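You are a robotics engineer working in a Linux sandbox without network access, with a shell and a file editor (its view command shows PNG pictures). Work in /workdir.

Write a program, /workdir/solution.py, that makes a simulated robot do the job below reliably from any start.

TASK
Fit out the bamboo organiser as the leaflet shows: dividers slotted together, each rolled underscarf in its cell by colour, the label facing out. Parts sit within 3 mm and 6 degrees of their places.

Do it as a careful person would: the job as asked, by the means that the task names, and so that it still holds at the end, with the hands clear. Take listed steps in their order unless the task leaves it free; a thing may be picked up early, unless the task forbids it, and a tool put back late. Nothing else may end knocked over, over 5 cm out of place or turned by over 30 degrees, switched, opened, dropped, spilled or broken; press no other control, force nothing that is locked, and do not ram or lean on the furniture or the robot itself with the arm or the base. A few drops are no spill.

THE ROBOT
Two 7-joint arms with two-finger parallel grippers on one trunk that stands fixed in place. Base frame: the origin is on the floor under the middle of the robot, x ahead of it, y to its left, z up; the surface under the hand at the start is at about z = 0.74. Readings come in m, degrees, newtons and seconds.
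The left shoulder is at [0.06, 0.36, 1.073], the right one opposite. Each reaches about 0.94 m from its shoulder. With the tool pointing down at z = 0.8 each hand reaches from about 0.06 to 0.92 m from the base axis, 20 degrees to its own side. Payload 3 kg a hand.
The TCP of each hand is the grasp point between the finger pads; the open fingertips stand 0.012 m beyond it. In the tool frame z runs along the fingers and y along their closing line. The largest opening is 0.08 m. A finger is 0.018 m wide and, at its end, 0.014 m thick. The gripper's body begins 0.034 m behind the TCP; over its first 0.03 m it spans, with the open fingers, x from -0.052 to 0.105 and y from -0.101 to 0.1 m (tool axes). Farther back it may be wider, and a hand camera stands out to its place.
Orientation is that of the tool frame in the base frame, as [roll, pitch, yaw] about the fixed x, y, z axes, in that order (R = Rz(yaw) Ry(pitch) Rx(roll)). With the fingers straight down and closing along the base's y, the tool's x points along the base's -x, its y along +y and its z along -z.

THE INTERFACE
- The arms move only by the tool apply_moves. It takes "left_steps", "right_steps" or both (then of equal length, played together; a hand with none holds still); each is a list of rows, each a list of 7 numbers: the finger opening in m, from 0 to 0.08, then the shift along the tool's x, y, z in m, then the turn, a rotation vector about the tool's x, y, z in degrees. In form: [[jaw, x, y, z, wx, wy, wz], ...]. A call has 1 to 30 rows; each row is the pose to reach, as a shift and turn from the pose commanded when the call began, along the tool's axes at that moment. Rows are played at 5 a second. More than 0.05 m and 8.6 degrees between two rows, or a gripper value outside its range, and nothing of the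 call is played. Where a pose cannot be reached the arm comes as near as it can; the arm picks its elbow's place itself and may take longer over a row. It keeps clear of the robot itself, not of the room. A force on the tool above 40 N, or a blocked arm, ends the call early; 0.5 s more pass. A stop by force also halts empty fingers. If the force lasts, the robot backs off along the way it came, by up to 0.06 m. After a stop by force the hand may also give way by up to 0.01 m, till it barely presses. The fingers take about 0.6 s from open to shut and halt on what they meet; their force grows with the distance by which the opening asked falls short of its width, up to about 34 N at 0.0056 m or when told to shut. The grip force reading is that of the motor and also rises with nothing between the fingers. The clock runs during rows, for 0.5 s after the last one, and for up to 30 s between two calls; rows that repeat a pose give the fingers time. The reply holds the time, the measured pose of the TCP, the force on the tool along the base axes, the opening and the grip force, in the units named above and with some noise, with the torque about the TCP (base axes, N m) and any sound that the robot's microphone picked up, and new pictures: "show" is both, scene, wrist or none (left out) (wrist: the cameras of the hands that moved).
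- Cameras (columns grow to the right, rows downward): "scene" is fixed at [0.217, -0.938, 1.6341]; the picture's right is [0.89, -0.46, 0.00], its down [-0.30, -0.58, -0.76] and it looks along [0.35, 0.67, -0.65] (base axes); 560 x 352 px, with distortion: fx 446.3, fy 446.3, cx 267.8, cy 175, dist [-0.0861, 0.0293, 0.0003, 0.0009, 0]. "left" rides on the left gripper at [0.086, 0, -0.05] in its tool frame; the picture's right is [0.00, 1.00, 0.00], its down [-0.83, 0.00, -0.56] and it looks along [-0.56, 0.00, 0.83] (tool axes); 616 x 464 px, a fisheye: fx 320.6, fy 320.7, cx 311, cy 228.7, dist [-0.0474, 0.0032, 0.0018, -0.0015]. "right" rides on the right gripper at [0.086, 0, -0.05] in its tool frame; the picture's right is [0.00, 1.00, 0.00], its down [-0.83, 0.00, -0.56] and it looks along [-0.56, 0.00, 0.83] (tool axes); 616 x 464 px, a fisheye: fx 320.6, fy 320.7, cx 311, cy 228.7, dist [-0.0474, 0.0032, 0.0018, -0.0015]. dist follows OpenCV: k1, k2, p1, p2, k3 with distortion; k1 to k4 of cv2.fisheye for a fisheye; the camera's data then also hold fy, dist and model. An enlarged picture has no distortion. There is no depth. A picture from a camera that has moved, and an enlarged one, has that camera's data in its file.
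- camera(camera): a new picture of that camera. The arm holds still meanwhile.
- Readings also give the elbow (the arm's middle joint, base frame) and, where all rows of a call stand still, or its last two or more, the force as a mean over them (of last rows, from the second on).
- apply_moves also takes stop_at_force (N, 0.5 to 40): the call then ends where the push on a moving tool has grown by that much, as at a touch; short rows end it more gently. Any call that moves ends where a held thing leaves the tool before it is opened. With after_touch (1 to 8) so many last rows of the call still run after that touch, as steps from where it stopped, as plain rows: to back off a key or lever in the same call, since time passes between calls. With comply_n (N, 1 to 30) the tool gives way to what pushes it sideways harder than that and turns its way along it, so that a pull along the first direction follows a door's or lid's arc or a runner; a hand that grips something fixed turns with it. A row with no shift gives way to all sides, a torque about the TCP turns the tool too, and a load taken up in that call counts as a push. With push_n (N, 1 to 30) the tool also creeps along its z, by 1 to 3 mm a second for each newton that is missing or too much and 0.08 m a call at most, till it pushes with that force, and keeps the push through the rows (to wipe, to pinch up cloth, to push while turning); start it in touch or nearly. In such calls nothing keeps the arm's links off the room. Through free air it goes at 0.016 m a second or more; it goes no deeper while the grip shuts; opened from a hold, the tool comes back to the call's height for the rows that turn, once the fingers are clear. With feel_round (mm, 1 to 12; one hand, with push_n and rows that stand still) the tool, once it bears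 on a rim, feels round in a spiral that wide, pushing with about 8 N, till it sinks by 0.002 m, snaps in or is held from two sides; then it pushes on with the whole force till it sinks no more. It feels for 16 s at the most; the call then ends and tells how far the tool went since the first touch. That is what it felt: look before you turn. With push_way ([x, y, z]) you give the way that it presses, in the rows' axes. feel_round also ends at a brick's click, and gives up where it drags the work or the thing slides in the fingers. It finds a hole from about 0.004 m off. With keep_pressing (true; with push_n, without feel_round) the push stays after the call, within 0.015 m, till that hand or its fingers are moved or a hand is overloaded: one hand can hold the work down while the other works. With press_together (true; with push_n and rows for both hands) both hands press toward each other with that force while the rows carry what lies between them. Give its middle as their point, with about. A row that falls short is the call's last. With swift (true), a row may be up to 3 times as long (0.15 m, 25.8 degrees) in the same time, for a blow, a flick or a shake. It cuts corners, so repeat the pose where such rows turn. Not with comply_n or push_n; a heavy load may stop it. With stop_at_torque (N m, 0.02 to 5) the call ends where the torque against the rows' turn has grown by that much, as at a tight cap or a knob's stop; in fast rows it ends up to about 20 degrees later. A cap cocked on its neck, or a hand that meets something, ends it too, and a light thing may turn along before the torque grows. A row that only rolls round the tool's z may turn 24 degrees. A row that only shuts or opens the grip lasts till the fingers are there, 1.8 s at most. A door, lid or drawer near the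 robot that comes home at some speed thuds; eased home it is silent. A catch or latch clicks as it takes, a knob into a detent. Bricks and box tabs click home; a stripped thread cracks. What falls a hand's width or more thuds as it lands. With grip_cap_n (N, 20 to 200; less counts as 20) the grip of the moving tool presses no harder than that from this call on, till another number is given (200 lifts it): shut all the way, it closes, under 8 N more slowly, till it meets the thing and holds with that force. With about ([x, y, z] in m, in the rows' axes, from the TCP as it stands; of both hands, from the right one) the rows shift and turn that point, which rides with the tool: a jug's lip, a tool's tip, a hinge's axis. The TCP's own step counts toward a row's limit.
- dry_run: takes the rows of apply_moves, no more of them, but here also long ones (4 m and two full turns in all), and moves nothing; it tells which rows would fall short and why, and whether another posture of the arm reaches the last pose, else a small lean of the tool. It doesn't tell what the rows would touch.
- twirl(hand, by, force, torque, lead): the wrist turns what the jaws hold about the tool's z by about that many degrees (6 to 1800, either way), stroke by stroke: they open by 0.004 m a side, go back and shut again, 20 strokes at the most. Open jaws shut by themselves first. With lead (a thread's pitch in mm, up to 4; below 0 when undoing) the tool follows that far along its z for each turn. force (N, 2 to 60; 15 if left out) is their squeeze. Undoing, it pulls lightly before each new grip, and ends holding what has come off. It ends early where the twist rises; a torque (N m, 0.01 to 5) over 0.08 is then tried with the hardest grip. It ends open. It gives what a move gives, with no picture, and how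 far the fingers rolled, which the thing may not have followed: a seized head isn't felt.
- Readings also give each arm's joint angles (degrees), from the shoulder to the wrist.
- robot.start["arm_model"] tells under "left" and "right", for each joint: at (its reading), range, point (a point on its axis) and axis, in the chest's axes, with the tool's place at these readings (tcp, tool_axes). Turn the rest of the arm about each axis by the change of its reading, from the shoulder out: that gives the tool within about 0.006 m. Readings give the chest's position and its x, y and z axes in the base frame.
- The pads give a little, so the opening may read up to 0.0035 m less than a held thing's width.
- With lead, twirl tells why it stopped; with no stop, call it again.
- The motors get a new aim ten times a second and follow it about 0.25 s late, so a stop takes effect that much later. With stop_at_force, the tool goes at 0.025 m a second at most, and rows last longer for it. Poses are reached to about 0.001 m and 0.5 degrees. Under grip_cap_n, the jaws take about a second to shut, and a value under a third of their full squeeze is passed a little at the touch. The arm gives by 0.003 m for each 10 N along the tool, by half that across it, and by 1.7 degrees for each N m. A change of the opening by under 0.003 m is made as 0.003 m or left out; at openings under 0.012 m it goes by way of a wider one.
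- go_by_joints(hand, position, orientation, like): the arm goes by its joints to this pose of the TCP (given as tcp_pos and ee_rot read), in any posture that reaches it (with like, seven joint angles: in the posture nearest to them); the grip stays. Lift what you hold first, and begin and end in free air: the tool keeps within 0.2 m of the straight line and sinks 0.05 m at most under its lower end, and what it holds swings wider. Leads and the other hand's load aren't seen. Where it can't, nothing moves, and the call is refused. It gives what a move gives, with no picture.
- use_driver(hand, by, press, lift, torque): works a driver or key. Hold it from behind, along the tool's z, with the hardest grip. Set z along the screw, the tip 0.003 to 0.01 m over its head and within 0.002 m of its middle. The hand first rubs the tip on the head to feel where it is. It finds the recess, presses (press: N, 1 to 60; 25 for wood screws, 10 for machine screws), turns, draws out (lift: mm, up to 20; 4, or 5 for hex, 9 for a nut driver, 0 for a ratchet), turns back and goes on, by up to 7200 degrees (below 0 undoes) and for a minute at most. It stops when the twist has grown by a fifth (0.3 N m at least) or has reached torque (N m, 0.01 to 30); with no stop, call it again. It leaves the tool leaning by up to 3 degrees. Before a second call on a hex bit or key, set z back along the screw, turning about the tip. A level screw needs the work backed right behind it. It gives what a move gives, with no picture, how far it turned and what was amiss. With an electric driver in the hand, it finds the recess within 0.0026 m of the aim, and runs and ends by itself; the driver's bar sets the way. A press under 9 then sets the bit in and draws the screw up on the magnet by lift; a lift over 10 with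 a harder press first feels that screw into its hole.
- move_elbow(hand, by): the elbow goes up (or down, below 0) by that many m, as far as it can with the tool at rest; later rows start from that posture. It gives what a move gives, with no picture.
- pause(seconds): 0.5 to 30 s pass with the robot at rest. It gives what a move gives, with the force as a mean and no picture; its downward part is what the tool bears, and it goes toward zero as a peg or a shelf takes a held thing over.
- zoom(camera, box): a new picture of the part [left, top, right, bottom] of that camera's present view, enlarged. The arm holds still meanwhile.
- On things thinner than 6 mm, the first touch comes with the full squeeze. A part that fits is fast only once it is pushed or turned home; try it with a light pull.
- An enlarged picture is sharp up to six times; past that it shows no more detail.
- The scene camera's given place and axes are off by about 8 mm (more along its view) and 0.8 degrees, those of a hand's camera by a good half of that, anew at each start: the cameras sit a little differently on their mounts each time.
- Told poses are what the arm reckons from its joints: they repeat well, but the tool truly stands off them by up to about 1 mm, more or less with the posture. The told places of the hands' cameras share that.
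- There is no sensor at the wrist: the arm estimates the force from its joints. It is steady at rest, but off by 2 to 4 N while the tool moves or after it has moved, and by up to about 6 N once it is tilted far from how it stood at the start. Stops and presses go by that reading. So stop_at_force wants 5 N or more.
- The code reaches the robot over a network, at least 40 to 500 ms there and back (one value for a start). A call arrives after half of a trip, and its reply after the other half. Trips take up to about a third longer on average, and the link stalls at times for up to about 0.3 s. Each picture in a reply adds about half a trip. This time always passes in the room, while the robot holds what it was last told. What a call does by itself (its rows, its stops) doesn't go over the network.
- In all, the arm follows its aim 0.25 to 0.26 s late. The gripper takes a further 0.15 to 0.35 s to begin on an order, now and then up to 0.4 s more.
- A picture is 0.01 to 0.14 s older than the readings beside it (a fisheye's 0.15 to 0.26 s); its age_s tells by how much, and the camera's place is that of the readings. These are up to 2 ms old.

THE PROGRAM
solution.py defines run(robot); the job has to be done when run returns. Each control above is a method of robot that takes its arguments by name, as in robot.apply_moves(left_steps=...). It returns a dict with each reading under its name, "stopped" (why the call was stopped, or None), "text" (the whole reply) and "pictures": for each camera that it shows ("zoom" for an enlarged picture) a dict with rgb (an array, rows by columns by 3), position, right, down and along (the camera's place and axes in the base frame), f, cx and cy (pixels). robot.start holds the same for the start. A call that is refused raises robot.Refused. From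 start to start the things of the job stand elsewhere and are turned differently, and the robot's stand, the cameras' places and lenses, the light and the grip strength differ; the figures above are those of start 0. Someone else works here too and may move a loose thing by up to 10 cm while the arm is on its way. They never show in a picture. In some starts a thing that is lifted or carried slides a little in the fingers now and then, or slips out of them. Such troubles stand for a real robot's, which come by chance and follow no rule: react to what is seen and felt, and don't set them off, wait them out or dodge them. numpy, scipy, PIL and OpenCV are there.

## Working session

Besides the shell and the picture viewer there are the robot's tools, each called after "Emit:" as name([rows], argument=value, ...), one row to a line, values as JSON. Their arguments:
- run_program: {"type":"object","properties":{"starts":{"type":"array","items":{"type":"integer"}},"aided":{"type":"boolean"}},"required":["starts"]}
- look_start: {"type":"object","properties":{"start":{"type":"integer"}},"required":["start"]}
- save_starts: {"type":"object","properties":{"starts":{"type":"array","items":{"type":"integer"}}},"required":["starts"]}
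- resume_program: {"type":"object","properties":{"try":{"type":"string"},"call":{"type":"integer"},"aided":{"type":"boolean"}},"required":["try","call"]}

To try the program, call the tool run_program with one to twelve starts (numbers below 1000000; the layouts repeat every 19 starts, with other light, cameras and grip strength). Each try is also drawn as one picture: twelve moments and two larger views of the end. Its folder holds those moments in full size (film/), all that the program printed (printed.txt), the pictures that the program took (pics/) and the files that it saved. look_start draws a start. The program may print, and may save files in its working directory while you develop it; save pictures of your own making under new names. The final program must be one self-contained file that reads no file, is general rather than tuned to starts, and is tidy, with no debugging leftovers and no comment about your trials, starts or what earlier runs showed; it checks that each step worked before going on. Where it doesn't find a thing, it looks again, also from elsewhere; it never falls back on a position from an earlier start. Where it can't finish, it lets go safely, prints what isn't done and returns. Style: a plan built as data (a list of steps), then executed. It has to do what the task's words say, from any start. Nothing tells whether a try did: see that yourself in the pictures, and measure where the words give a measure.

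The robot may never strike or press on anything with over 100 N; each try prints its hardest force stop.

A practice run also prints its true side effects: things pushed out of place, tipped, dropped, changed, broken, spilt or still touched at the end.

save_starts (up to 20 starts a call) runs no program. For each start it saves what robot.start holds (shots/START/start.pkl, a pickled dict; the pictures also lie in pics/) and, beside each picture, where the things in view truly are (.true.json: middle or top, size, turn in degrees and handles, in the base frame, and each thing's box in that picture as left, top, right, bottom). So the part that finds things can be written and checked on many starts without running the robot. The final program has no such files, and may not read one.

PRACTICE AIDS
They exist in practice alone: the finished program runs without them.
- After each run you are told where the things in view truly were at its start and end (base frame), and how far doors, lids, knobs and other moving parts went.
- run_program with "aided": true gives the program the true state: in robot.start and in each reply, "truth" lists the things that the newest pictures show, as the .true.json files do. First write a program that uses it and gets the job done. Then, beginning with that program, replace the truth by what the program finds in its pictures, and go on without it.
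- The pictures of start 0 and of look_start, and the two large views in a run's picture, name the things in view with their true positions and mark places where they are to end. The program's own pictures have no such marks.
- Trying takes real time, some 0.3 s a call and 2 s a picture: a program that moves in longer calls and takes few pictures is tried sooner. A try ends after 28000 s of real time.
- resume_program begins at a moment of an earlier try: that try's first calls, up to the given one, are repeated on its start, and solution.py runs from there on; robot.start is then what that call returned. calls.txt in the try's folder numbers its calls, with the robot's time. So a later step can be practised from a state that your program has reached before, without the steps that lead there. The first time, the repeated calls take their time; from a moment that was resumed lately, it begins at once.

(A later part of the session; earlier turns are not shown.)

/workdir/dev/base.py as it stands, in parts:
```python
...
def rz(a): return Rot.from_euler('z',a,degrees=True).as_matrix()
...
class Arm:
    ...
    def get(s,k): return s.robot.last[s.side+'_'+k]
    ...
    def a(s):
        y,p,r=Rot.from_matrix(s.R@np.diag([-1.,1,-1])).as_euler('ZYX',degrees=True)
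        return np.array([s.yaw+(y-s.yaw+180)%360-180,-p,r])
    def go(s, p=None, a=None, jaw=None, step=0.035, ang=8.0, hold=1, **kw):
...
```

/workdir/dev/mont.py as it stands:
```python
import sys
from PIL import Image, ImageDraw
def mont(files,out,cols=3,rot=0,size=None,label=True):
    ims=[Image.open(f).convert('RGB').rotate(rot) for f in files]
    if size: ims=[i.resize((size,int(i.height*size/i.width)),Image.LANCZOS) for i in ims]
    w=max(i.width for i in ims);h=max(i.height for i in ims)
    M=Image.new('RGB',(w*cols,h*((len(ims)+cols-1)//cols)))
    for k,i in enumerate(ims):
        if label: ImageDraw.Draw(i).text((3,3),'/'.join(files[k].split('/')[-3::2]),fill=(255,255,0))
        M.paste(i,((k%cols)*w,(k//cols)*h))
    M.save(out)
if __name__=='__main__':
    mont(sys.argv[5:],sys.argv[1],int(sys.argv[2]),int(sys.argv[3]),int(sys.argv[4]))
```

Emit:
run_program(starts=[0], aided=true)

```text
start 0: the program ran to its end; ended at 131 s after 68 calls; force stops 0; side effects: none; picture: runs/005_start0/film.png
truly, at the start (base frame, m): bamboo organiser middle [0.65, 0.07, 0.765], turned 163.0 degrees; long divider middle [0.574, 0.408, 0.765], turned -3.0 degrees; short divider middle [0.57, 0.332, 0.765], turned -3.0 degrees; long divider middle [0.572, 0.37, 0.765], turned -3.0 degrees; short divider middle [0.568, 0.294, 0.765], turned -3.0 degrees; label card middle [0.566, 0.256, 0.768], turned -3.0 degrees; rolled underscarf middle [0.617, -0.222, 0.774], turned 69.0 degrees; rolled underscarf middle [0.884, -0.284, 0.774], turned -144.0 degrees; rolled underscarf middle [0.457, -0.083, 0.774], turned -155.0 degrees; rolled underscarf middle [0.754, -0.133, 0.774], turned -22.0 degrees; rolled underscarf middle [0.39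, -0.292, 0.774], turned 158.0 degrees; rolled underscarf middle [0.663, -0.108, 0.774], turned -28.0 degrees; rolled underscarf middle [0.427, -0.163, 0.774], turned -180.0 degrees; rolled underscarf middle [0.577, -0.298, 0.774], turned 164.0 degrees; rolled underscarf middle [0.574, -0.147, 0.774], turned 79.0 degrees; divider rack middle [0.57, 0.332, 0.748], turned -93.0 degrees
truly, at the end (base frame, m): bamboo organiser middle [0.65, 0.07, 0.765], turned 163.0 degrees; long divider middle [0.641, 0.041, 0.768], turned -17.0 degrees; short divider middle [0.618, 0.077, 0.768], turned -107.0 degrees; long divider middle [0.657, 0.094, 0.768], turned -17.0 degrees; short divider middle [0.679, 0.058, 0.768], turned -107.0 degrees; label card middle [0.676, 0.153, 0.775], turned 163.0 degrees; rolled underscarf middle [0.617, -0.222, 0.774], turned 69.0 degrees; rolled underscarf middle [0.884, -0.284, 0.774], turned -144.0 degrees; rolled underscarf middle [0.457, -0.083, 0.774], turned -155.0 degrees; rolled underscarf middle [0.754, -0.133, 0.774], turned -22.0 degrees; rolled underscarf middle [0.39, -0.292, 0.774], turned 158.0 degrees; rolled underscarf middle [0.663, -0.108, 0.774], turned -28.0 degrees; rolled underscarf middle [0.427, -0.163, 0.774], turned -180.0 degrees; rolled underscarf middle [0.577, -0.298, 0.774], turned 164.0 degrees; rolled underscarf middle [0.574, -0.147, 0.774], turned 79.0 degrees; divider rack middle [0.57, 0.332, 0.748], turned -93.0 degrees
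8] [0.3211, 0.29, 1.2561] F [-0.4, -0.7, -1.0] w 0.0156 0.1 []
[('bamboo organiser', [0.65, 0.07, 0.765], 163.0, 0), ('long divider', [0.641, 0.041, 0.768], -17.0, 0), ('short divider', [0.618, 0.077, 0.768], -107.0, 0), ('long divider', [0.657, 0.094, 0.768], -17.0, 0), ('short divider', [0.679, 0.058, 0.768], -107.0, 0)]
54 l 102.9 [0.5407 0.2562 0.8402] [-0.4 -1.2  0.2] [ 0.2 -0.1 -0.1] [-27.5, 19.4, 36.8, 138.1, -25.0, 28.4, -152.8] [0.231, 0.3932, 1.3489] F [1.4, 1.0, -0.9] w 0.0195 0.1 []
56 l 109.3 [0.5909 0.255  0.8398] [-0.1  0.2 -0.2] [-0.1 -0.1 -0.1] [6.7, 21.1, 4.3, 129.1, -2.9, 30.0, 10.1] [0.2479, 0.3322, 1.3381] F [-1.3, 0.1, -2.3] w 0.0195 0.1 []
57 l 110.8 [0.5914 0.2545 0.7922] [ 0.4 -0.3  0.2] [-0.2 -0.1 -0.1] [7.3, 27.7, 3.5, 127.8, -3.8, 24.6, 10.6] [0.2769, 0.3271, 1.314] F [2.0, 1.2, 0.0] w 0.0195 0.0 []
58 l 113.0 [0.5915 0.2548 0.7923] [0.1 0.3 0.1] [0.  0.2 0.3] [7.6, 27.7, 3.2, 127.9, -4.1, 24.4, 11.1] [0.2771, 0.3261, 1.3149] F [-0.7, -0.7, -0.3] w 0.0012 34.1 []
59 l 114.7 [0.5902 0.2551 0.8599] [-0.8  0.3 -0.1] [0.2 0.1 0.2] [7.0, 18.3, 4.1, 129.4, -2.8, 32.3, 10.5] [0.235, 0.333, 1.3471] F [1.2, 1.0, -0.8] w 0.0012 33.9 []
61 l 118.4 [0.6497 0.0669 0.8701] [0.9 0.  0.1] [0.2 0.3 0. ] [5.2, 35.8, 23.6, 101.7, -18.5, 46.3, -68.0] [0.3018, 0.305, 1.285] F [1.2, 0.2, -1.2] w 0.0012 33.5 []
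62 l 121.7 [0.6513 0.1598 0.8705] [ 0.1 -0.8  0.5] [-0.15  0.2  -0.2 ] [-18.0, 35.7, 39.5, 109.2, -31.2, 46.4, -158.6] [0.301, 0.3831, 1.293] F [0.5, 0.3, -1.8] w 0.0012 34.2 []
63 l 123.2 [0.6507 0.1612 0.8416] [-0.5  0.6 -0.4] [-0.05 -0.2   0.3 ] [-17.0, 38.5, 37.6, 109.4, -33.2, 43.2, -157.4] [0.3121, 0.3839, 1.279] F [0.7, -0.3, -1.7] w 0.0012 34.1 []
64 l 124.7 [0.6518 0.1603 0.8305] [ 0.6 -0.3  0.5] [-0.05  0.3  -0.3 ] [-15.7, 39.9, 36.4, 108.4, -34.3, 43.3, -156.6] [0.318, 0.3821, 1.2729] F [0.6, 0.9, -0.1] w 0.0012 33.6 []
66 l 127.9 [0.651  0.1602 0.8027] [-0.2 -0.4 -0.3] [-0.05 -0.2  -0.2 ] [-14.3, 42.7, 34.4, 108.1, -36.6, 40.3, -155.2] [0.3281, 0.38, 1.2591] F [1.2, 0.2, 1.4] w 0.0012 34.1 []
67 l 129.6 [0.6511 0.1603 0.803 ] [0.1 0.1 0.3] [0.  0.1 0.3] [-14.5, 42.8, 34.5, 108.1, -36.3, 40.3, -155.5] [0.3281, 0.3811, 1.259] F [1.8, 0.0, -0.6] w 0.0121 0.1 []
68 l 131.3 [0.6507 0.1606 0.8697] [-0.5  0.  -0.3] [-0.05 -0.1   0.1 ] [-18.4, 35.6, 39.7, 109.7, -31.1, 45.8, -158.6] [0.3, 0.3839, 1.293] F [-0.3, 0.1, -1.9] w 0.0121 0.0 []
[('bamboo organiser', [0.65, 0.07, 0.765], 163.0, 0), ('label card', [0.676, 0.153, 0.775], 163.0, 0)]
```

```bash
cd /workdir; cut -c1-210 runs/005_start0/printed.txt | head -60; ls runs/005_start0/pics/*.png | xargs -n1 basename | tr '\n' ' '; python3 dev/mont.py pics/a.png 3 180 0 $(ls runs/005_start0/pics/*zoom.png | head -3)
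```

```text
1 l 1.6 [0.4496 0.1199 0.9304] [-0.4 -0.1  0.4] [ 0.2 -0.1  0.2] [15.7, -2.2, 16.1, 144.5, 0.8, 37.8, 31.3] [0.1191, 0.3198, 1.392] F [-0.5, 1.8, 0.9] w 0.0199 0.0 []
2 r 5.1 [ 0.4499 -0.1296  0.9709] [-0.1  0.4  0.9] [ 0.1  0.2 -0.2] [48.5, -10.2, -27.5, 150.4, 65.8, 41.2, -122.2] [0.0991, -0.3732, 1.3968] F [-0.3, -2.5, 1.2] w 0.08 0.1 []
5 l 8.8 [0.4501 0.1199 0.9302] [ 0.1 -0.1  0.2] [ 0.   0.2 -0.1] [17.8, -2.1, 13.9, 144.6, 1.2, 37.5, -59.3] [0.1191, 0.3198, 1.392] F [0.6, -0.9, -1.8] w 0.0199 0.0 []
9 r 12.9 [ 0.4501 -0.3004  1.0002] [ 0.1 -0.4  0.2] [ 0.1 -0.1 -0.3] [-6.3, -21.8, 15.2, 152.0, 7.0, 49.4, 3.3] [0.0189, -0.3341, 1.3961] F [-1.1, 0.1, -1.1] w 0.08 0.1 []
10 l 16.0 [0.5755 0.4074 0.8399] [ 1.5 -0.5 -0.1] [-0.2  0.5  0.1] [1.4, 18.2, -6.2, 134.2, 4.2, 27.3, -11.4] [0.2371, 0.3651, 1.348] F [-0.7, 0.0, -1.1] w 0.0199 0.1 []
11 l 17.7 [0.5737 0.4084 0.7779] [-0.3  0.5 -0.1] [-0.2 -0.1 -0.1] [-0.1, 27.3, -4.5, 132.4, 6.2, 20.6, -13.2] [0.2779, 0.367, 1.3159] F [-1.1, 0.3, -0.4] w 0.0199 0.0 []
12 l 19.6 [0.5736 0.4083 0.7779] [-0.1 -0.1  0. ] [ 0.   0.  -0.1] [-0.1, 27.3, -4.5, 132.4, 6.2, 20.6, -13.1] [0.2779, 0.367, 1.3159] F [-0.3, -0.3, -0.5] w 0.0035 34.1 []
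13 l 21.3 [0.5742 0.4076 0.8451] [ 0.2 -0.3  0.1] [ 0.1 -0.1 -0. ] [1.4, 17.4, -6.3, 134.1, 3.8, 28.7, -10.9] [0.2329, 0.3651, 1.3497] F [1.2, 0.8, -1.1] w 0.0035 33.9 []
15 l 24.9 [0.6407 0.0403 0.8438] [-0.1 -0.3 -1.2] [-0.05  0.1   0.2 ] [26.1, 36.5, 3.1, 101.0, -3.0, 42.5, 13.8] [0.2859, 0.2439, 1.278] F [-0.4, 0.0, -1.3] w 0.0035 33.6 []
16 l 26.1 [0.6409 0.0404 0.8299] [ 0.1 -0.2 -0.1] [ 0.05 -0.1  -0.3 ] [25.7, 38.1, 3.3, 100.7, -2.6, 41.3, 13.4] [0.2919, 0.2432, 1.271] F [-1.3, 0.0, -0.4] w 0.0035 34.1 []
17 l 27.3 [0.6414 0.0413 0.8303] [0.6 0.7 0.3] [ 0.05 -0.    0.2 ] [26.1, 38.0, 3.0, 100.7, -3.1, 41.4, 13.8] [0.291, 0.2419, 1.2711] F [0.3, 0.3, 0.2] w 0.0035 33.8 []
STOPPED stopped in row 15 (left hand): the force on the tool changed by as much as was asked; the commanded pose now lies on the row's line, as far along as the tool got
18 l 31.1 [0.6409 0.0404 0.7808] [ 0.1 -0.2  3.8] [-0.05  0.    0.2 ] [26.3, 43.7, 2.7, 99.2, -3.4, 37.2, 14.0] [0.3068, 0.233, 1.2441] F [0.9, 1.0, -0.6] w 0.0035 33.9 []
19 l 32.8 [0.6409 0.0404 0.7808] [0. 0. 0.] [-0.  0.  0.] [26.3, 43.7, 2.7, 99.2, -3.4, 37.2, 14.0] [0.3068, 0.233, 1.2441] F [1.0, 0.8, -1.0] w 0.0156 0.0 []
20 l 34.5 [0.6406 0.0403 0.8495] [-0.2 -0.3 -0.5] [-0.05  0.    0.2 ] [25.9, 36.0, 3.2, 100.9, -3.0, 43.3, 13.8] [0.285, 0.2451, 1.2801] F [0.4, 0.2, -1.2] w 0.0156 0.1 []
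[('bamboo organiser', [0.65, 0.07, 0.765], 163.0, 0), ('long divider', [0.641, 0.041, 0.768], -17.0, 0), ('short divider', [0.57, 0.332, 0.765], -3.0, 0), ('long divider', [0.572, 0.37, 0.765], -3.0, 0), ('shor
21 l 37.4 [0.5716 0.3708 0.8395] [-0.4  0.9 -0.5] [-0.1 -0.  -0.4] [2.7, 17.6, -3.7, 135.0, 3.3, 27.5, -6.9] [0.2342, 0.357, 1.3491] F [1.8, -0.9, -0.4] w 0.0195 0.1 []
22 l 39.2 [0.5725 0.3697 0.778 ] [ 0.5 -0.2  0. ] [0.3 0.1 0.1] [2.6, 26.8, -3.1, 133.4, 3.8, 19.8, -6.6] [0.276, 0.3552, 1.318] F [-0.4, 0.3, -1.2] w 0.0195 0.1 []
23 l 41.3 [0.5724 0.3697 0.7781] [-0.1  0.   0.1] [0. 0. 0.] [2.6, 26.8, -3.1, 133.4, 3.8, 19.8, -6.6] [0.276, 0.3552, 1.318] F [-0.4, 0.4, -1.2] w 0.0035 34.1 []
24 l 43.0 [0.5717 0.3697 0.845 ] [-0.3 -0.2  0. ] [-0.2 -0.2  0.3] [3.5, 16.8, -4.3, 135.0, 2.0, 28.5, -5.6] [0.2301, 0.3559, 1.3518] F [0.5, 0.5, -1.2] w 0.0035 33.7 []
26 l 46.0 [0.6575 0.0928 0.8457] [ 0.7 -0.4  0.7] [ 0.05  0.3  -0.1 ] [20.9, 35.0, 3.4, 103.5, -2.8, 41.3, 8.9] [0.291, 0.267, 1.285] F [0.1, 1.3, -1.9] w 0.0035 33.5 []
27 l 47.2 [0.6568 0.0935 0.83  ] [-0.   0.3  0. ] [ 0.15 -0.2   0.  ] [21.0, 36.8, 3.3, 103.0, -3.0, 40.6, 9.1] [0.2969, 0.2639, 1.2771] F [0.0, 0.1, -1.6] w 0.0035 33.5 []
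28 l 48.4 [0.6568 0.0935 0.8301] [-0.   0.3  0.1] [ 0.15 -0.2   0.  ] [21.0, 36.8, 3.3, 103.0, -2.9, 40.6, 9.1] [0.2969, 0.2639, 1.2771] F [0.2, 0.0, -1.6] w 0.0035 34.5 []
STOPPED stopped in row 15 (left hand): the force on the tool changed by as much as was asked; the commanded pose now lies on the row's line, as far along as the tool got
29 l 52.1 [0.6573 0.0932 0.7813] [ 0.5 -0.   4.3] [-0.25  0.2  -0.  ] [21.2, 42.4, 3.0, 101.8, -3.5, 35.6, 9.1] [0.3139, 0.2572, 1.2511] F [0.8, 1.0, -0.4] w 0.0035 34.4 []
30 l 54.0 [0.6573 0.0932 0.7813] [0. 0. 0.] [-0.  0.  0.] [21.2, 42.4, 3.0, 101.8, -3.5, 35.6, 9.1] [0.3139, 0.2572, 1.2511] F [1.3, 0.7, -1.1] w 0.0156 0.1 []
31 l 55.7 [0.6567 0.0929 0.8492] [-0.1 -0.3 -0.8] [-0.25  0.2  -0.  ] [20.9, 34.6, 3.5, 103.6, -3.0, 41.7, 8.8] [0.2892, 0.2668, 1.2871] F [0.0, -0.4, -0.2] w 0.0156 0.1 []
[('bamboo organiser', [0.65, 0.07, 0.765], 163.0, 0), ('long divider', [0.641, 0.041, 0.768], -17.0, 0), ('short divider', [0.57, 0.332, 0.765], -3.0, 0), ('long divider', [0.657, 0.093, 0.768], -17.0, 0), ('sh
32 l 58.3 [0.5692 0.3325 0.8411] [-0.8  0.5  1.1] [ 0.2 -0.1 -0.1] [5.7, 17.1, -2.4, 135.4, 1.7, 27.6, -0.9] [0.231, 0.347, 1.3508] F [0.5, 0.2, -1.3] w 0.0195 0.1 []
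33 l 60.0 [0.5701 0.3316 0.7781] [ 0.1 -0.4  0.1] [ 0.2 -0.1  0. ] [5.2, 26.7, -1.7, 133.5, 2.3, 19.9, -1.4] [0.2749, 0.3431, 1.3179] F [0.6, 0.2, 0.3] w 0.0195 0.0 []
34 l 62.1 [0.57   0.3315 0.7781] [-0.1 -0.1  0. ] [0. 0. 0.] [5.3, 26.7, -1.7, 133.5, 2.3, 19.9, -1.4] [0.2749, 0.3431, 1.3179] F [0.8, 0.3, 0.2] w 0.0035 34.1 []
35 l 63.8 [0.5695 0.332  0.8449] [-0.5  0.  -0.1] [-0.3 -0.   0. ] [5.6, 16.6, -2.3, 135.4, 1.4, 28.0, -1.2] [0.2291, 0.3468, 1.3521] F [0.2, 1.0, -0.3] w 0.0035 33.9 []
37 l 67.6 [0.6192 0.0762 0.8443] [ 1.  -0.  -0.7] [ 0.35 -0.3   0.  ] [8.5, 33.2, 19.3, 109.5, -16.7, 40.1, -68.7] [0.2912, 0.2981, 1.295] F [1.5, 0.3, -1.3] w 0.0035 33.9 []
38 l 68.8 [0.6176 0.076  0.8302] [-0.6 -0.2  0.2] [-0.05  0.2  -0.2 ] [8.5, 34.7, 19.1, 109.6, -17.0, 38.6, -69.1] [0.2971, 0.2969, 1.2891] F [1.5, 0.7, -0.2] w 0.0035 34.0 []
39 l 70.0 [0.6193 0.0765 0.8303] [1.1 0.3 0.3] [-0.05  0.2  -0.1 ] [8.4, 34.8, 19.1, 109.4, -17.0, 38.7, -69.2] [0.2981, 0.2969, 1.2881] F [1.4, -0.1, -0.8] w 0.0035 34.3 []
STOPPED stopped in row 15 (left hand): the force on the tool changed by as much as was asked; the commanded pose now lies on the row's line, as far along as the tool got
40 l 73.7 [0.6182 0.0765 0.7808] [0.  0.3 3.8] [-0.05 -0.1   0.2 ] [10.3, 40.4, 16.7, 108.3, -19.8, 33.9, -67.3] [0.317, 0.289, 1.2621] F [0.0, -0.3, 0.0] w 0.0035 33.7 []
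41 l 75.6 [0.6183 0.0765 0.7808] [0.1 0.  0. ] [0. 0. 0.] [10.3, 40.5, 16.7, 108.2, -19.8, 33.9, -67.3] [0.317, 0.289, 1.2621] F [0.3, -0.1, 0.0] w 0.0156 0.0 []
42 l 77.3 [0.6175 0.0763 0.8503] [-0.7  0.1  0.3] [-0.05 -0.1   0.2 ] [7.9, 32.3, 19.9, 110.2, -16.6, 40.1, -69.3] [0.2879, 0.3001, 1.2991] F [1.6, -1.4, 0.0] w 0.0156 0.1 []
[('bamboo organiser', [0.65, 0.07, 0.765], 163.0, 0), ('long divider', [0.641, 0.041, 0.768], -17.0, 0), ('short divider', [0.618, 0.077, 0.768], -107.0, 0), ('long divider', [0.657, 0.094, 0.768], -17.0, 0), (
43 l 81.1 [0.5686 0.2947 0.8397] [ 0.6  0.6 -0.3] [-0.1 -0.   0. ] [8.1, 17.6, -0.8, 134.9, 0.4, 27.5, 3.9] [0.2329, 0.3361, 1.3492] F [1.4, -0.7, -0.6] w 0.0195 0.0 []
44 l 82.8 [0.5679 0.2933 0.7781] [-0.1 -0.8  0.1] [-0.2 -0.   0.1] [8.1, 26.8, -0.5, 133.3, 0.5, 19.9, 3.9] [0.274, 0.3301, 1.3181] F [0.4, 1.9, -2.1] w 0.0195 0.2 []
45 l 84.7 [0.5679 0.2934 0.7781] [0.  0.1 0. ] [ 0.5  0.  -0. ] [8.2, 26.8, -0.6, 133.3, 0.6, 19.9, 4.3] [0.274, 0.3301, 1.3181] F [-0.5, 1.9, -0.4] w 0.0035 33.3 []
46 l 86.4 [0.5678 0.294  0.8449] [-0.2 -0.1 -0.1] [-0.2 -0.1  0.1] [8.1, 16.8, -0.7, 135.0, 0.3, 28.3, 4.0] [0.229, 0.337, 1.352] F [0.9, 0.5, -1.7] w 0.0035 33.4 []
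48 l 90.2 [0.6792 0.0579 0.8461] [-0.2  0.3  1.1] [0.25 0.1  0.2 ] [9.2, 42.3, 19.7, 93.4, -17.9, 47.3, -70.3] [0.3221, 0.2889, 1.254] F [0.6, -0.9, -0.2] w 0.0035 33.9 []
49 l 91.4 [0.6801 0.0573 0.8297] [ 0.7 -0.3 -0.3] [-0.15  0.1   0.1 ] [9.5, 44.2, 19.3, 92.8, -18.5, 46.1, -70.5] [0.3279, 0.2871, 1.2448] F [-1.2, -0.2, 0.3] w 0.0035 34.0 []
50 l 92.6 [0.6792 0.0575 0.8298] [-0.2 -0.1 -0.2] [-0.15 -0.   -0.3 ] [9.6, 44.2, 19.3, 92.5, -18.4, 46.8, -70.6] [0.3279, 0.2871, 1.2448] F [0.5, -0.1, -0.1] w 0.0035 33.9 []
STOPPED stopped in row 15 (left hand): the force on the tool changed by as much as was asked; the commanded pose now lies on the row's line, as far along as the tool got
51 l 96.4 [0.679  0.0575 0.781 ] [-0.4 -0.1  4. ] [-0.15  0.1   0.1 ] [10.6, 49.3, 17.8, 91.5, -20.0, 42.2, -69.6] [0.3411, 0.2818, 1.219] F [1.1, 1.1, 1.0] w 0.0035 34.5 []
52 l 98.3 [0.679  0.0575 0.781 ] [0. 0. 0.] [0. 0. 0.] [10.6, 49.3, 17.8, 91.5, -20.0, 42.2, -69.6] [0.3411, 0.2818, 1.219] F [1.3, 0.7, 1.0] w 0.0156 0.0 []
53 l 100.0 [0.6795 0.0581 0.8499] [ 0.1  0.5 -0.1] [-0.15  0.1   0.1 ] [9.0, 42.0, 20.0, 93.2, -17.9, 47.8, -70.8] [0.3211, 0.29, 1.2561] F [-0.4, -0.7, -1.0] w 0.0156 0.1 []
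[('bamboo organiser', [0.65, 0.07, 0.765], 163.0, 0), ('long divider', [0.641, 0.041, 0.768], -17.0, 0), ('short divider', [0.618, 0.077, 0.768], -107.0, 0), ('long divider', [0.657, 0.094, 0.768], -17.0, 0), (
54 l 102.9 [0.5407 0.2562 0.8402] [-0.4 -1.2  0.2] [ 0.2 -0.1 -0.1] [-27.5, 19.4, 36.8, 138.1, -25.0, 28.4, -152.8] [0.231, 0.3932, 1.3489] F [1.4, 1.0, -0.9] w 0.0195 0.1 []
56 l 109.3 [0.5909 0.255  0.8398] [-0.1  0.2 -0.2] [-0.1 -0.1 -0.1] [6.7, 21.1, 4.3, 129.1, -2.9, 30.0, 10.1] [0.2479, 0.3322, 1.3381] F [-1.3, 0.1, -2.3] w 0.0195 0.1 []
57 l 110.8 [0.5914 0.2545 0.7922] [ 0.4 -0.3  0.2] [-0.2 -0.1 -0.1] [7.3, 27.7, 3.5, 127.8, -3.8, 24.6, 10.6] [0.2769, 0.3271, 1.314] F [2.0, 1.2, 0.0] w 0.0195 0.0 []
58 l 113.0 [0.5915 0.2548 0.7923] [0.1 0.3 0.1] [0.  0.2 0.3] [7.6, 27.7, 3.2, 127.9, -4.1, 24.4, 11.1] [0.2771, 0.3261, 1.3149] F [-0.7, -0.7, -0.3] w 0.0012 34.1 []
59 l 114.7 [0.5902 0.2551 0.8599] [-0.8  0.3 -0.1] [0.2 0.1 0.2] [7.0, 18.3, 4.1, 129.4, -2.8, 32.3, 10.5] [0.235, 0.333, 1.3471] F [1.2, 1.0, -0.8] w 0.0012 33.9 []
61 l 118.4 [0.6497 0.0669 0.8701] [0.9 0.  0.1] [0.2 0.3 0. ] [5.2, 35.8, 23.6, 101.7, -18.5, 46.3, -68.0] [0.3018, 0.305, 1.285] F [1.2, 0.2, -1.2] w 0.0012 33.5 []
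62 l 121.7 [0.6513 0.1598 0.8705] [ 0.1 -0.8  0.5] [-0.15  0.2  -0.2 ] [-18.0, 35.7, 39.5, 109.2, -31.2, 46.4, -158.6] [0.301, 0.3831, 1.293] F [0.5, 0.3, -1.8] w 0.0012 34.2 []
63 l 123.2 [0.6507 0.1612 0.8416] [-0.5  0.6 -0.4] [-0.05 -0.2   0.3 ] [-17.0, 38.5, 37.6, 109.4, -33.2, 43.2, -157.4] [0.3121, 0.3839, 1.279] F [0.7, -0.3, -1.7] w 0.0012 34.1 []
000_left.png 000_right.png 000_scene.png 004_right.png 005_zoom.png 007_right.png 008_zoom.png 009_zoom.png 012_left.png 014_left.png 016_left.png 017_zoom.png 020_left.png 022_left.png 025_left.png 026_left.png 029_left.png 030_left.png 032_zoom.png 034_left.png 037_left.png 040_left.png 041_left.png 044_left.png 045_left.png 046_zoom.png 049_left.png 051_left.png 054_left.png 055_left.png 058_left.png 059_left.png 061_zoom.png 063_left.png 066_left.png 069_left.png 070_left.png 073_left.png 074_left.png 075_left.png 076_left.png 078_zoom.png 082_left.png 083_left.png 084_zoom.png 085_left.png 088_left.png 
```

View /workdir/pics/a.png

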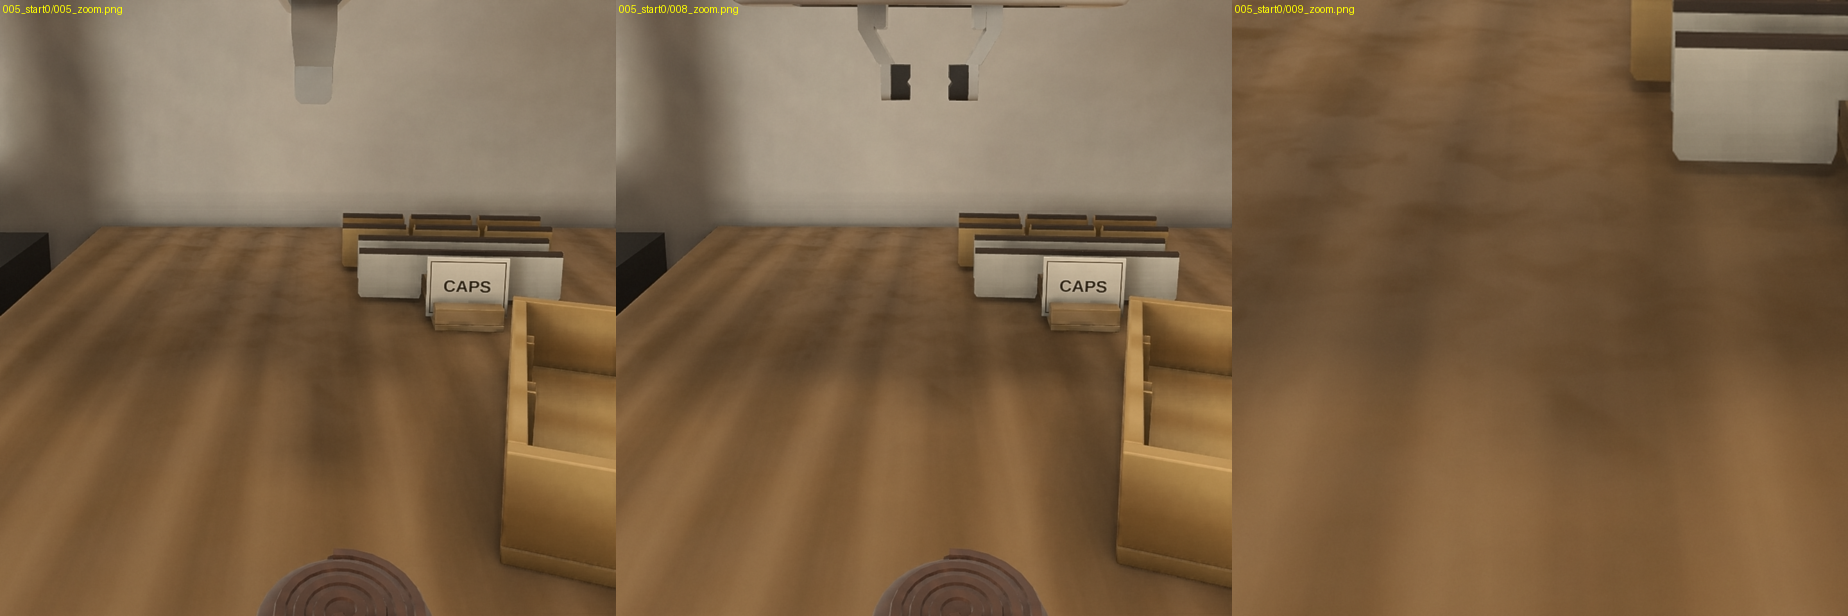

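```bash
cd /workdir; P=runs/005_start0/pics; python3 dev/mont.py pics/a.png 3 0 0 $P/012_left.png $P/014_left.png $P/020_left.png $P/017_zoom.png $P/049_left.png $P/061_zoom.png $P/082_left.png $P/083_left.png $P/084_zoom.png; python3 dev/mont.py pics/b.png 2 180 0 $P/004_right.png $P/007_right.png
```

```text
(no output)
```

View /workdir/pics/a.png

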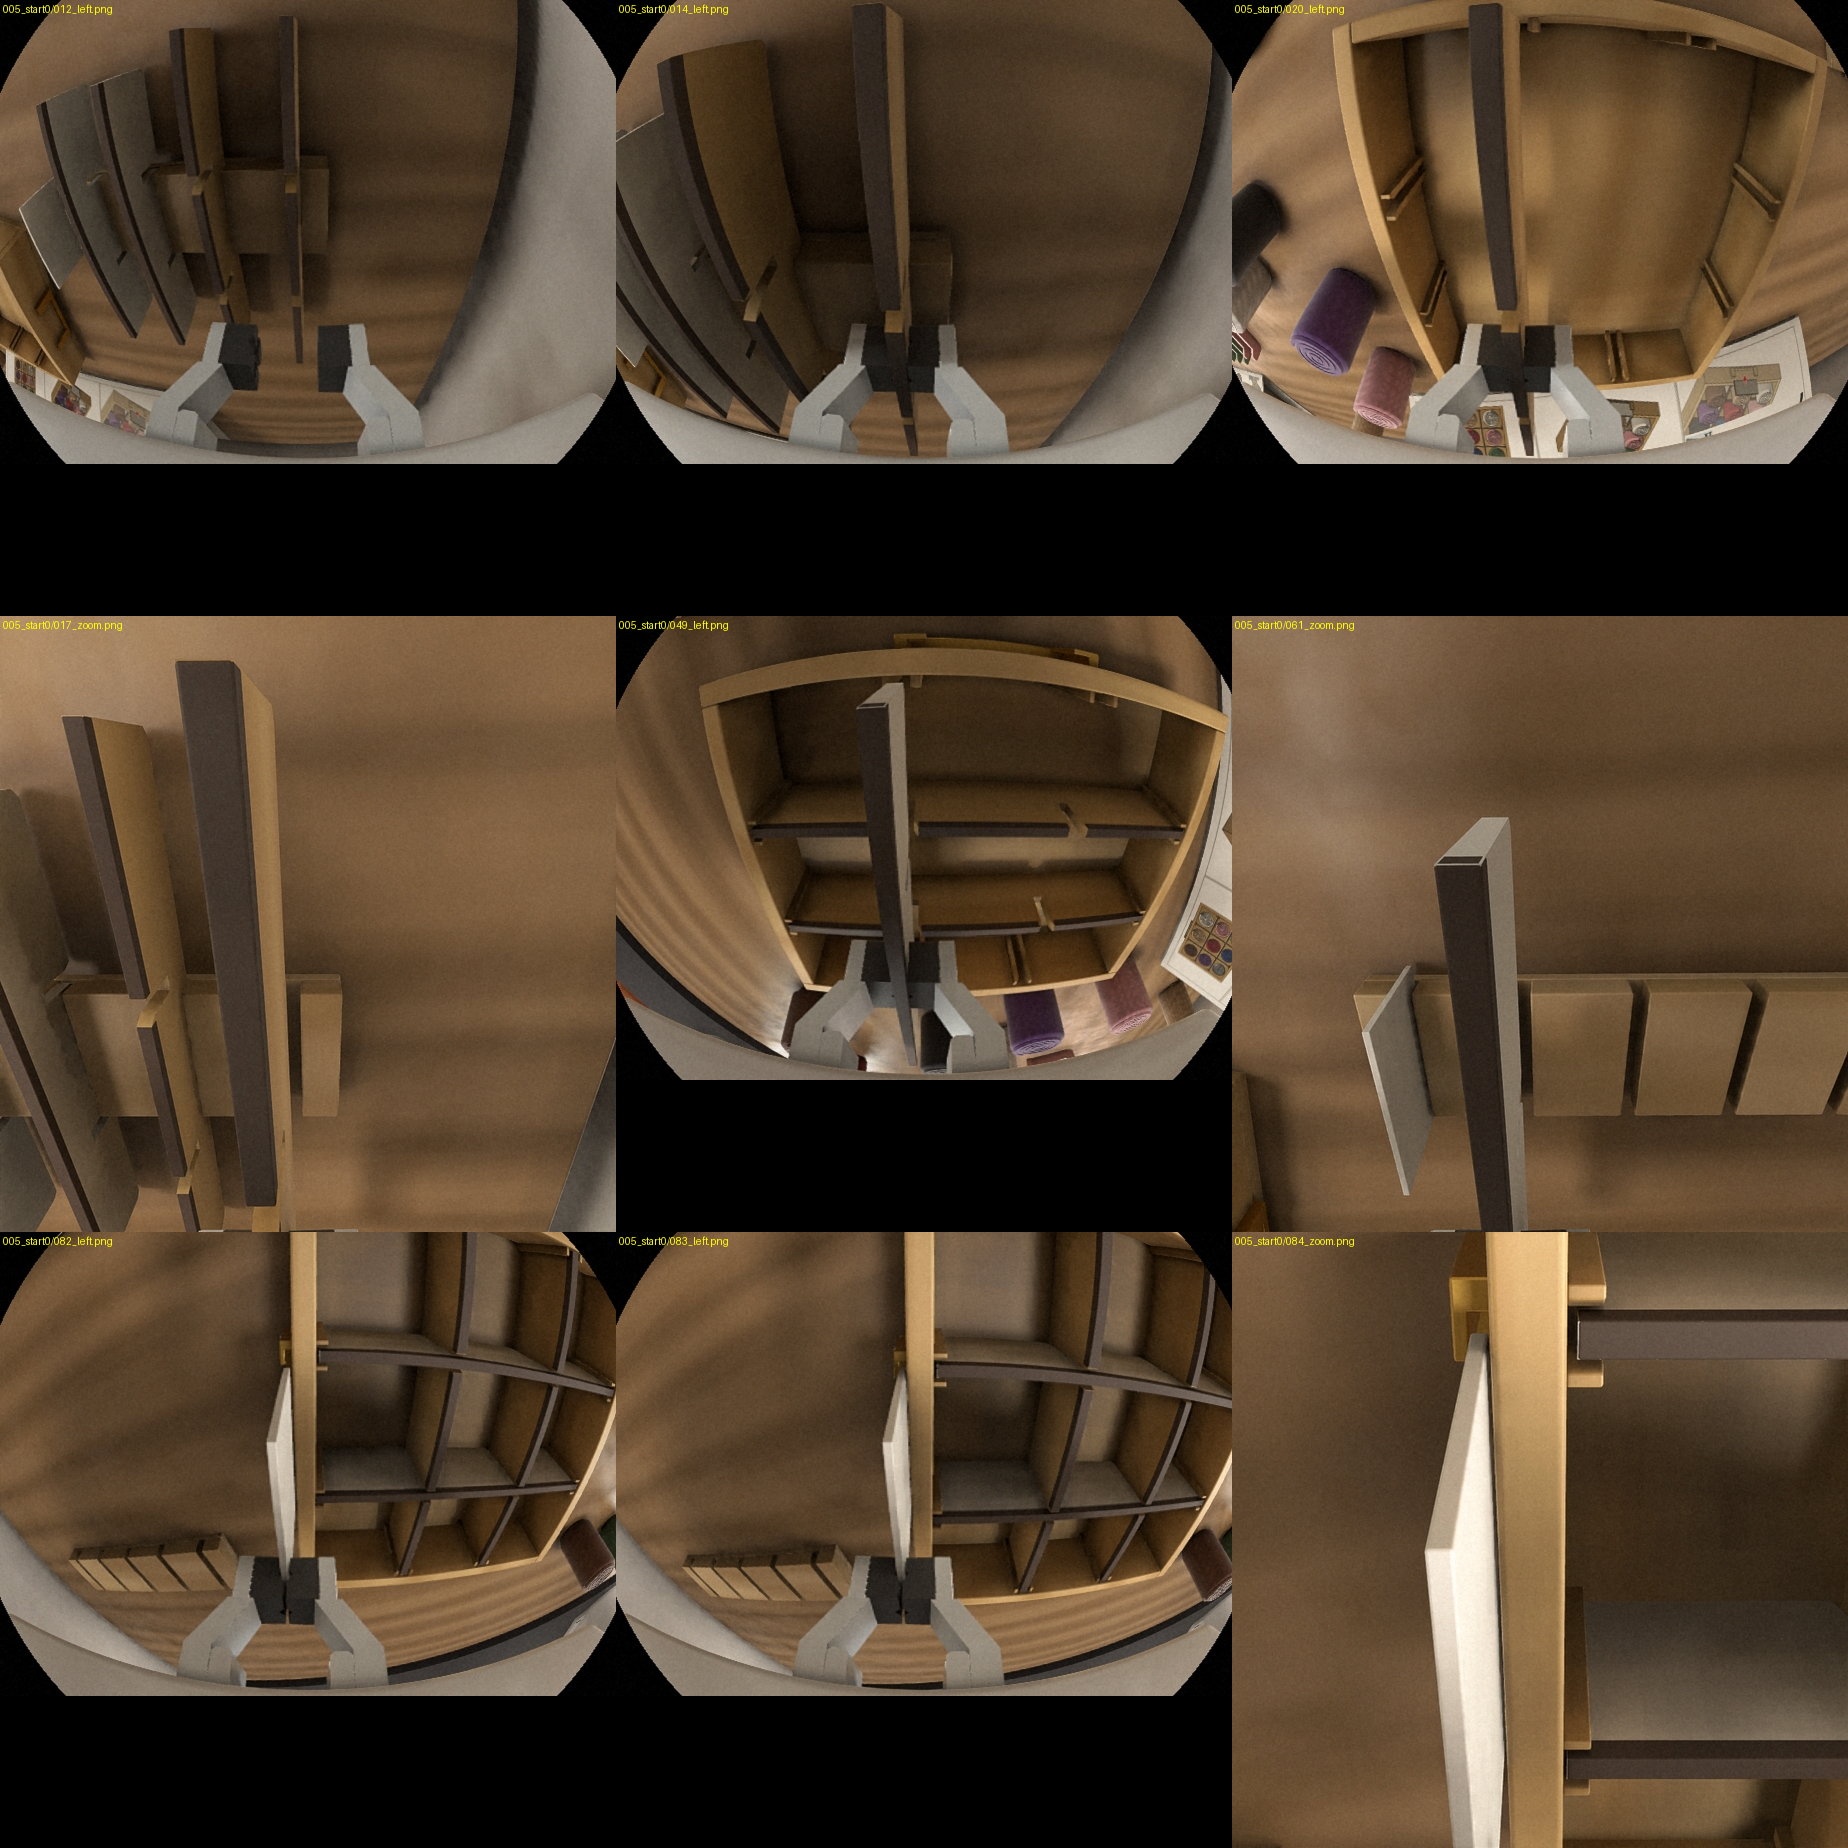

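View /workdir/pics/b.png

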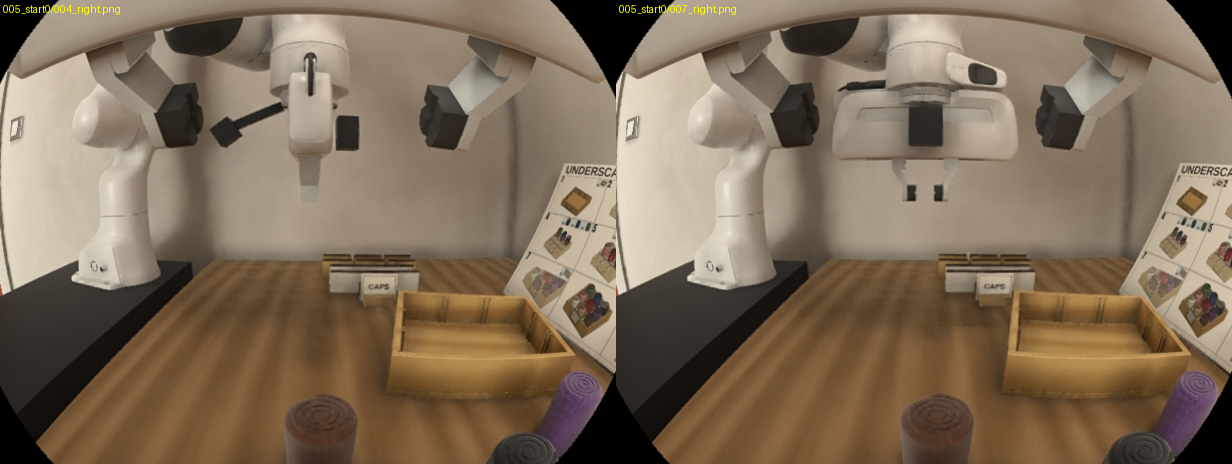

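```bash
cd /workdir; python3 -c "
import pickle,numpy as np
Lg=pickle.load(open('runs/005_start0/log.pkl','rb'))
for i in (0,10,11,12,13,14,15,16,17,18):
    n,kw,r=Lg[i]; print(i,n,kw.get('show'),len(r.get('truth',[])),[t['centre'] for t in r.get('truth',[]) if 'long' in t['name']], list(r['pictures']))
print(Lg[18][2]['text']); print(Lg[12][2]['text']);print(Lg[14][2].keys())
"; ls -la runs/005_start0; df -h /workdir | tail -1
```

```text
0 start None 16 [[0.574, 0.408, 0.765], [0.572, 0.37, 0.765]] ['scene', 'right', 'left']
10 apply_moves wrist 16 [[0.574, 0.408, 0.765], [0.572, 0.37, 0.765]] ['left']
11 apply_moves None 16 [[0.574, 0.408, 0.765], [0.572, 0.37, 0.765]] []
12 apply_moves wrist 16 [[0.574, 0.408, 0.765], [0.572, 0.37, 0.765]] ['left']
13 apply_moves wrist 16 [[0.574, 0.408, 0.832], [0.572, 0.37, 0.765]] ['left']
14 zoom None 16 [[0.574, 0.408, 0.832], [0.572, 0.37, 0.765]] ['zoom']
15 apply_moves None 16 [[0.641, 0.04, 0.831], [0.572, 0.37, 0.765]] []
16 apply_moves wrist 16 [[0.641, 0.041, 0.817], [0.572, 0.37, 0.765]] ['left']
17 apply_moves None 16 [[0.642, 0.041, 0.817], [0.572, 0.37, 0.765]] []
18 apply_moves wrist 16 [[0.641, 0.041, 0.768], [0.572, 0.37, 0.765]] ['left']
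clock: 31.1
left_tcp_pos: [0.6409, 0.0404, 0.7808]
left_ee_rot: [179.8, 0.0, 163.0]
left_force: [0.9, 1.0, -0.6]
left_ft_torque: [0.06, 0.14, 0.24]
left_width: 0.0035
left_gripper_force: 33.9
left_joint angles: [26.3, 43.7, 2.7, 99.2, -3.4, 37.2, 14.0]
left_elbow: [0.3068, 0.233, 1.2441]
right_tcp_pos: [0.45, -0.3003, 1.0003]
right_ee_rot: [-179.7, 0.0, -179.9]
right_force: [-0.6, -1.1, -1.1]
right_ft_torque: [0.22, -0.03, 0.03]
right_width: 0.08
right_gripper_force: 0.0
right_joint angles: [-6.2, -21.8, 15.2, 152.1, 7.0, 49.3, 3.2]
right_elbow: [0.0189, -0.3341, 1.3961]
left joints allow a turn about the tool's z of: [250.0, -130.0]
chest position: [0.0, 0.0001, 1.0731]
chest axes: [[1.0, 0.0, 0.0], [0.0, 1.0, 0.0], [0.0, 0.0, 1.0]]
stopped in row 15 (left hand): the force on the tool changed by as much as was asked; the commanded pose now lies on the row's line, as far along as the tool got
clock: 19.6
left_tcp_pos: [0.5736, 0.4083, 0.7779]
left_ee_rot: [-179.8, -0.1, 176.8]
left_force: [-0.3, -0.3, -0.5]
left_mean force: [-0.59, -0.15, -0.44]
left_ft_torque: [0.11, 0.09, 0.06]
left_width: 0.0035
left_gripper_force: 34.1
left_joint angles: [-0.1, 27.3, -4.5, 132.4, 6.2, 20.6, -13.1]
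left_elbow: [0.2779, 0.367, 1.3159]
right_tcp_pos: [0.45, -0.3003, 1.0003]
right_ee_rot: [-179.7, 0.0, -179.9]
right_force: [-0.5, -0.6, -1.1]
right_mean force: [-0.58, -0.71, -1.1]
right_ft_torque: [0.19, -0.05, -0.02]
right_width: 0.08
right_gripper_force: 0.1
right_joint angles: [-6.2, -21.8, 15.2, 152.1, 7.0, 49.3, 3.2]
right_elbow: [0.0189, -0.3341, 1.3961]
left joints allow a turn about the tool's z of: [240.0, -170.0]
chest position: [0.0, 0.0001, 1.0731]
chest axes: [[1.0, 0.0, 0.0], [0.0, 1.0, 0.0], [0.0, 0.0, 1.0]]
dict_keys(['stopped', 'text', '1.48 times; it has an f, cx and cy of its own', 'truth', 'pictures'])
total 43524
drwxr-xr-x 4 agent agent     4096 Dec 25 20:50 .
drwxr-xr-x 6 agent agent     4096 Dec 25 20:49 ..
-rw-r--r-- 1 agent agent     1422 Jan  1  1970 calls.txt
drwxr-xr-x 2 agent agent     4096 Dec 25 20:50 film
-rw-r--r-- 1 agent agent  1636064 Jan  1  1970 film.png
-rw-r--r-- 1 agent agent 42889055 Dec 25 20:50 log.pkl
drwxr-xr-x 2 agent agent     4096 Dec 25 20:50 pics
-rw-r--r-- 1 agent agent    11418 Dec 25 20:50 printed.txt
-rw-r--r-- 1 agent agent     4915 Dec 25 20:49 solution.py
/dev/vda        252G  1.6G   80G   2% /
```

```bash
cd /workdir; cat > dev/exp5.py <<'E'
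COL='white tan brown pink red purple green blue black'.split()
def main(robot):
    import builtins
    L, R = Arm(robot, 'left'), Arm(robot, 'right')
    out=[]
    globals()['print']=lambda *a: out.append(' '.join(map(str,a))) if not str(a[0]).startswith('STOP') or 'asked' in a[1] else builtins.print(*a)
    say=builtins.print
    def T(name): return [t for t in robot.last['truth'] if t['name']==name]
    def near(name,p):
        return min(T(name),key=lambda t:np.linalg.norm(np.array(t['centre'])-p))
    def box():
        t=T('bamboo organiser')[0]; Rb=rz(t['yaw']); c=np.array(t['centre'])+Rb@[0,0.0025,-0.025]
        return t['yaw'],lambda *p:c+Rb@np.array(p)/1000
    wrap=lambda a,lo,per=180: lo+(a-lo)%per
    def inhand(A,name,tag):
        t=near(name,A.p); d=A.R.T@(np.array(t['centre'])-A.p)*1000
        return f"{tag}:{d.round(0)} t{t['tilt']} w{A.get('width')}"
    R.go([0.4,-0.35,1.05],[0,0],show='wrist')
    L.go([0.5,0.22,1.05],[0,-10],show='wrist')
    rolls=[np.array(t['centre']) for t in T('rolled underscarf')]
    say('rolls',len(rolls))
    parts=sorted([t for t in T('long divider')],key=lambda t:-t['centre'][1])+sorted([t for t in T('short divider')],key=lambda t:-t['centre'][1])
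    for t,(tx,ty,ta) in zip(parts,((0,27.5,0),(0,-27.5,0),(32,0,90),(-32,0,90))):
        name=t['name']
        for k in range(3):
            c=np.array(t['centre']); y=wrap(t['yaw'],-90)
            L.go(c+[0,0,0.075],[y,0],jaw=0.02)
            t2=near(name,c)
            if np.linalg.norm(np.array(t2['centre'])-c)<0.002: break
            say('MOVED',t,t2); t=t2
        L.go(c+[0,0,0.013],[y,0],step=0.02)
        L.go(jaw=0,hold=2); m=[inhand(L,name,'grip')]
        L.go(c+[0,0,0.08],[y,0],step=0.02); m.append(inhand(L,name,'lift'))
        by,B=box(); y=wrap(by+ta,-110)
        L.go(B(tx,ty,105),[y,0]); m.append(inhand(L,name,'carry'))
        by,B=box(); y=wrap(by+ta,-110)
        L.go(B(tx,ty,90),[y,0],step=0.01); m.append(inhand(L,name,'hover'))
        L.go(B(tx,ty,37),[y,0],step=0.004,stop_at_force=8); m.append(inhand(L,name,'down'))
        L.go(jaw=0.016,hold=2); L.go(B(tx,ty,120),[y,0],step=0.03)
        by,B=box(); e=near(name,B(tx,ty,28)); say(name,*m,'err',((np.array(e['centre'])-B(tx,ty,28))*1000).round(0),e['tilt'])
    park={L:[0.38,0.33,1.05],R:[0.38,-0.36,1.05]}; sh={L:np.array([0.06,0.36]),R:np.array([0.06,-0.36])}
    cur=L
    for i in (6,7,8,3,4,5,0,1,2):
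        if i>=len(rolls): continue
        name='rolled underscarf'; cx,cy=(i%3-1)*64,(i//3-1)*55; by,B=box()
        c=np.array(near(name,rolls[i])['centre'])
        ok=[A for A in (R,L) if max(np.linalg.norm(c[:2]-sh[A]),np.linalg.norm(B(cx,cy,0)[:2]-sh[A]))<0.785]
        if not ok or B(cx,cy,0)[0]>0.77: say(COL[i],'skip'); continue
        A=ok[0]
        if A is not cur: cur.go(cur.p+[0,0,0.05]); cur.go(park[cur],[0,0]); cur=A
        for k in range(3):
            oth=[np.array(t['centre']) for t in T(name) if np.linalg.norm(np.array(t['centre'])-c)>0.01]
            y=max(range(-60,61,15),key=lambda y:min(np.linalg.norm(o-c-s*rz(y)@[0,0.045,0]) for o in oth for s in(-1,1)))
            A.go(c+[0,0,0.10],[y,0],jaw=0.06)
            c2=np.array(near(name,c)['centre'])
            if np.linalg.norm(c2-c)<0.002: break
            say('MOVED',COL[i],c,c2); c=c2
        A.go(c+[0,0,0.028],[y,0],step=0.02)
        A.go(jaw=0,hold=2); m=[inhand(A,name,'grip')]
        A.go(c+[0,0,0.125],[y,0],step=0.03); m.append(inhand(A,name,'lift'))
        by,B=box(); y=min((wrap(by+s,-90) for s in(49,-49)),key=abs)
        A.go(B(cx,cy,160),[y,0]); m.append(inhand(A,name,'carry'))
        by,B=box(); y=min((wrap(by+s,-90) for s in(49,-49)),key=abs)
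        A.go(B(cx,cy,125),[y,0],step=0.02); m.append(inhand(A,name,'hover'))
        A.go(B(cx,cy,67),[y,0],step=0.005,stop_at_force=6); m.append(inhand(A,name,'down'))
        A.go(jaw=0.053,hold=2); A.go(B(cx,cy,150),[y,0],step=0.03)
        by,B=box(); e=near(name,B(cx,cy,42)); say(COL[i],A.side[0],*m,'err',((np.array(e['centre'])-B(cx,cy,42))*1000).round(0),e['tilt'])
    open('moves.txt','w').write('\n'.join(out))
E
cat dev/base.py dev/exp5.py > solution.py
```

```text
(no output)
```

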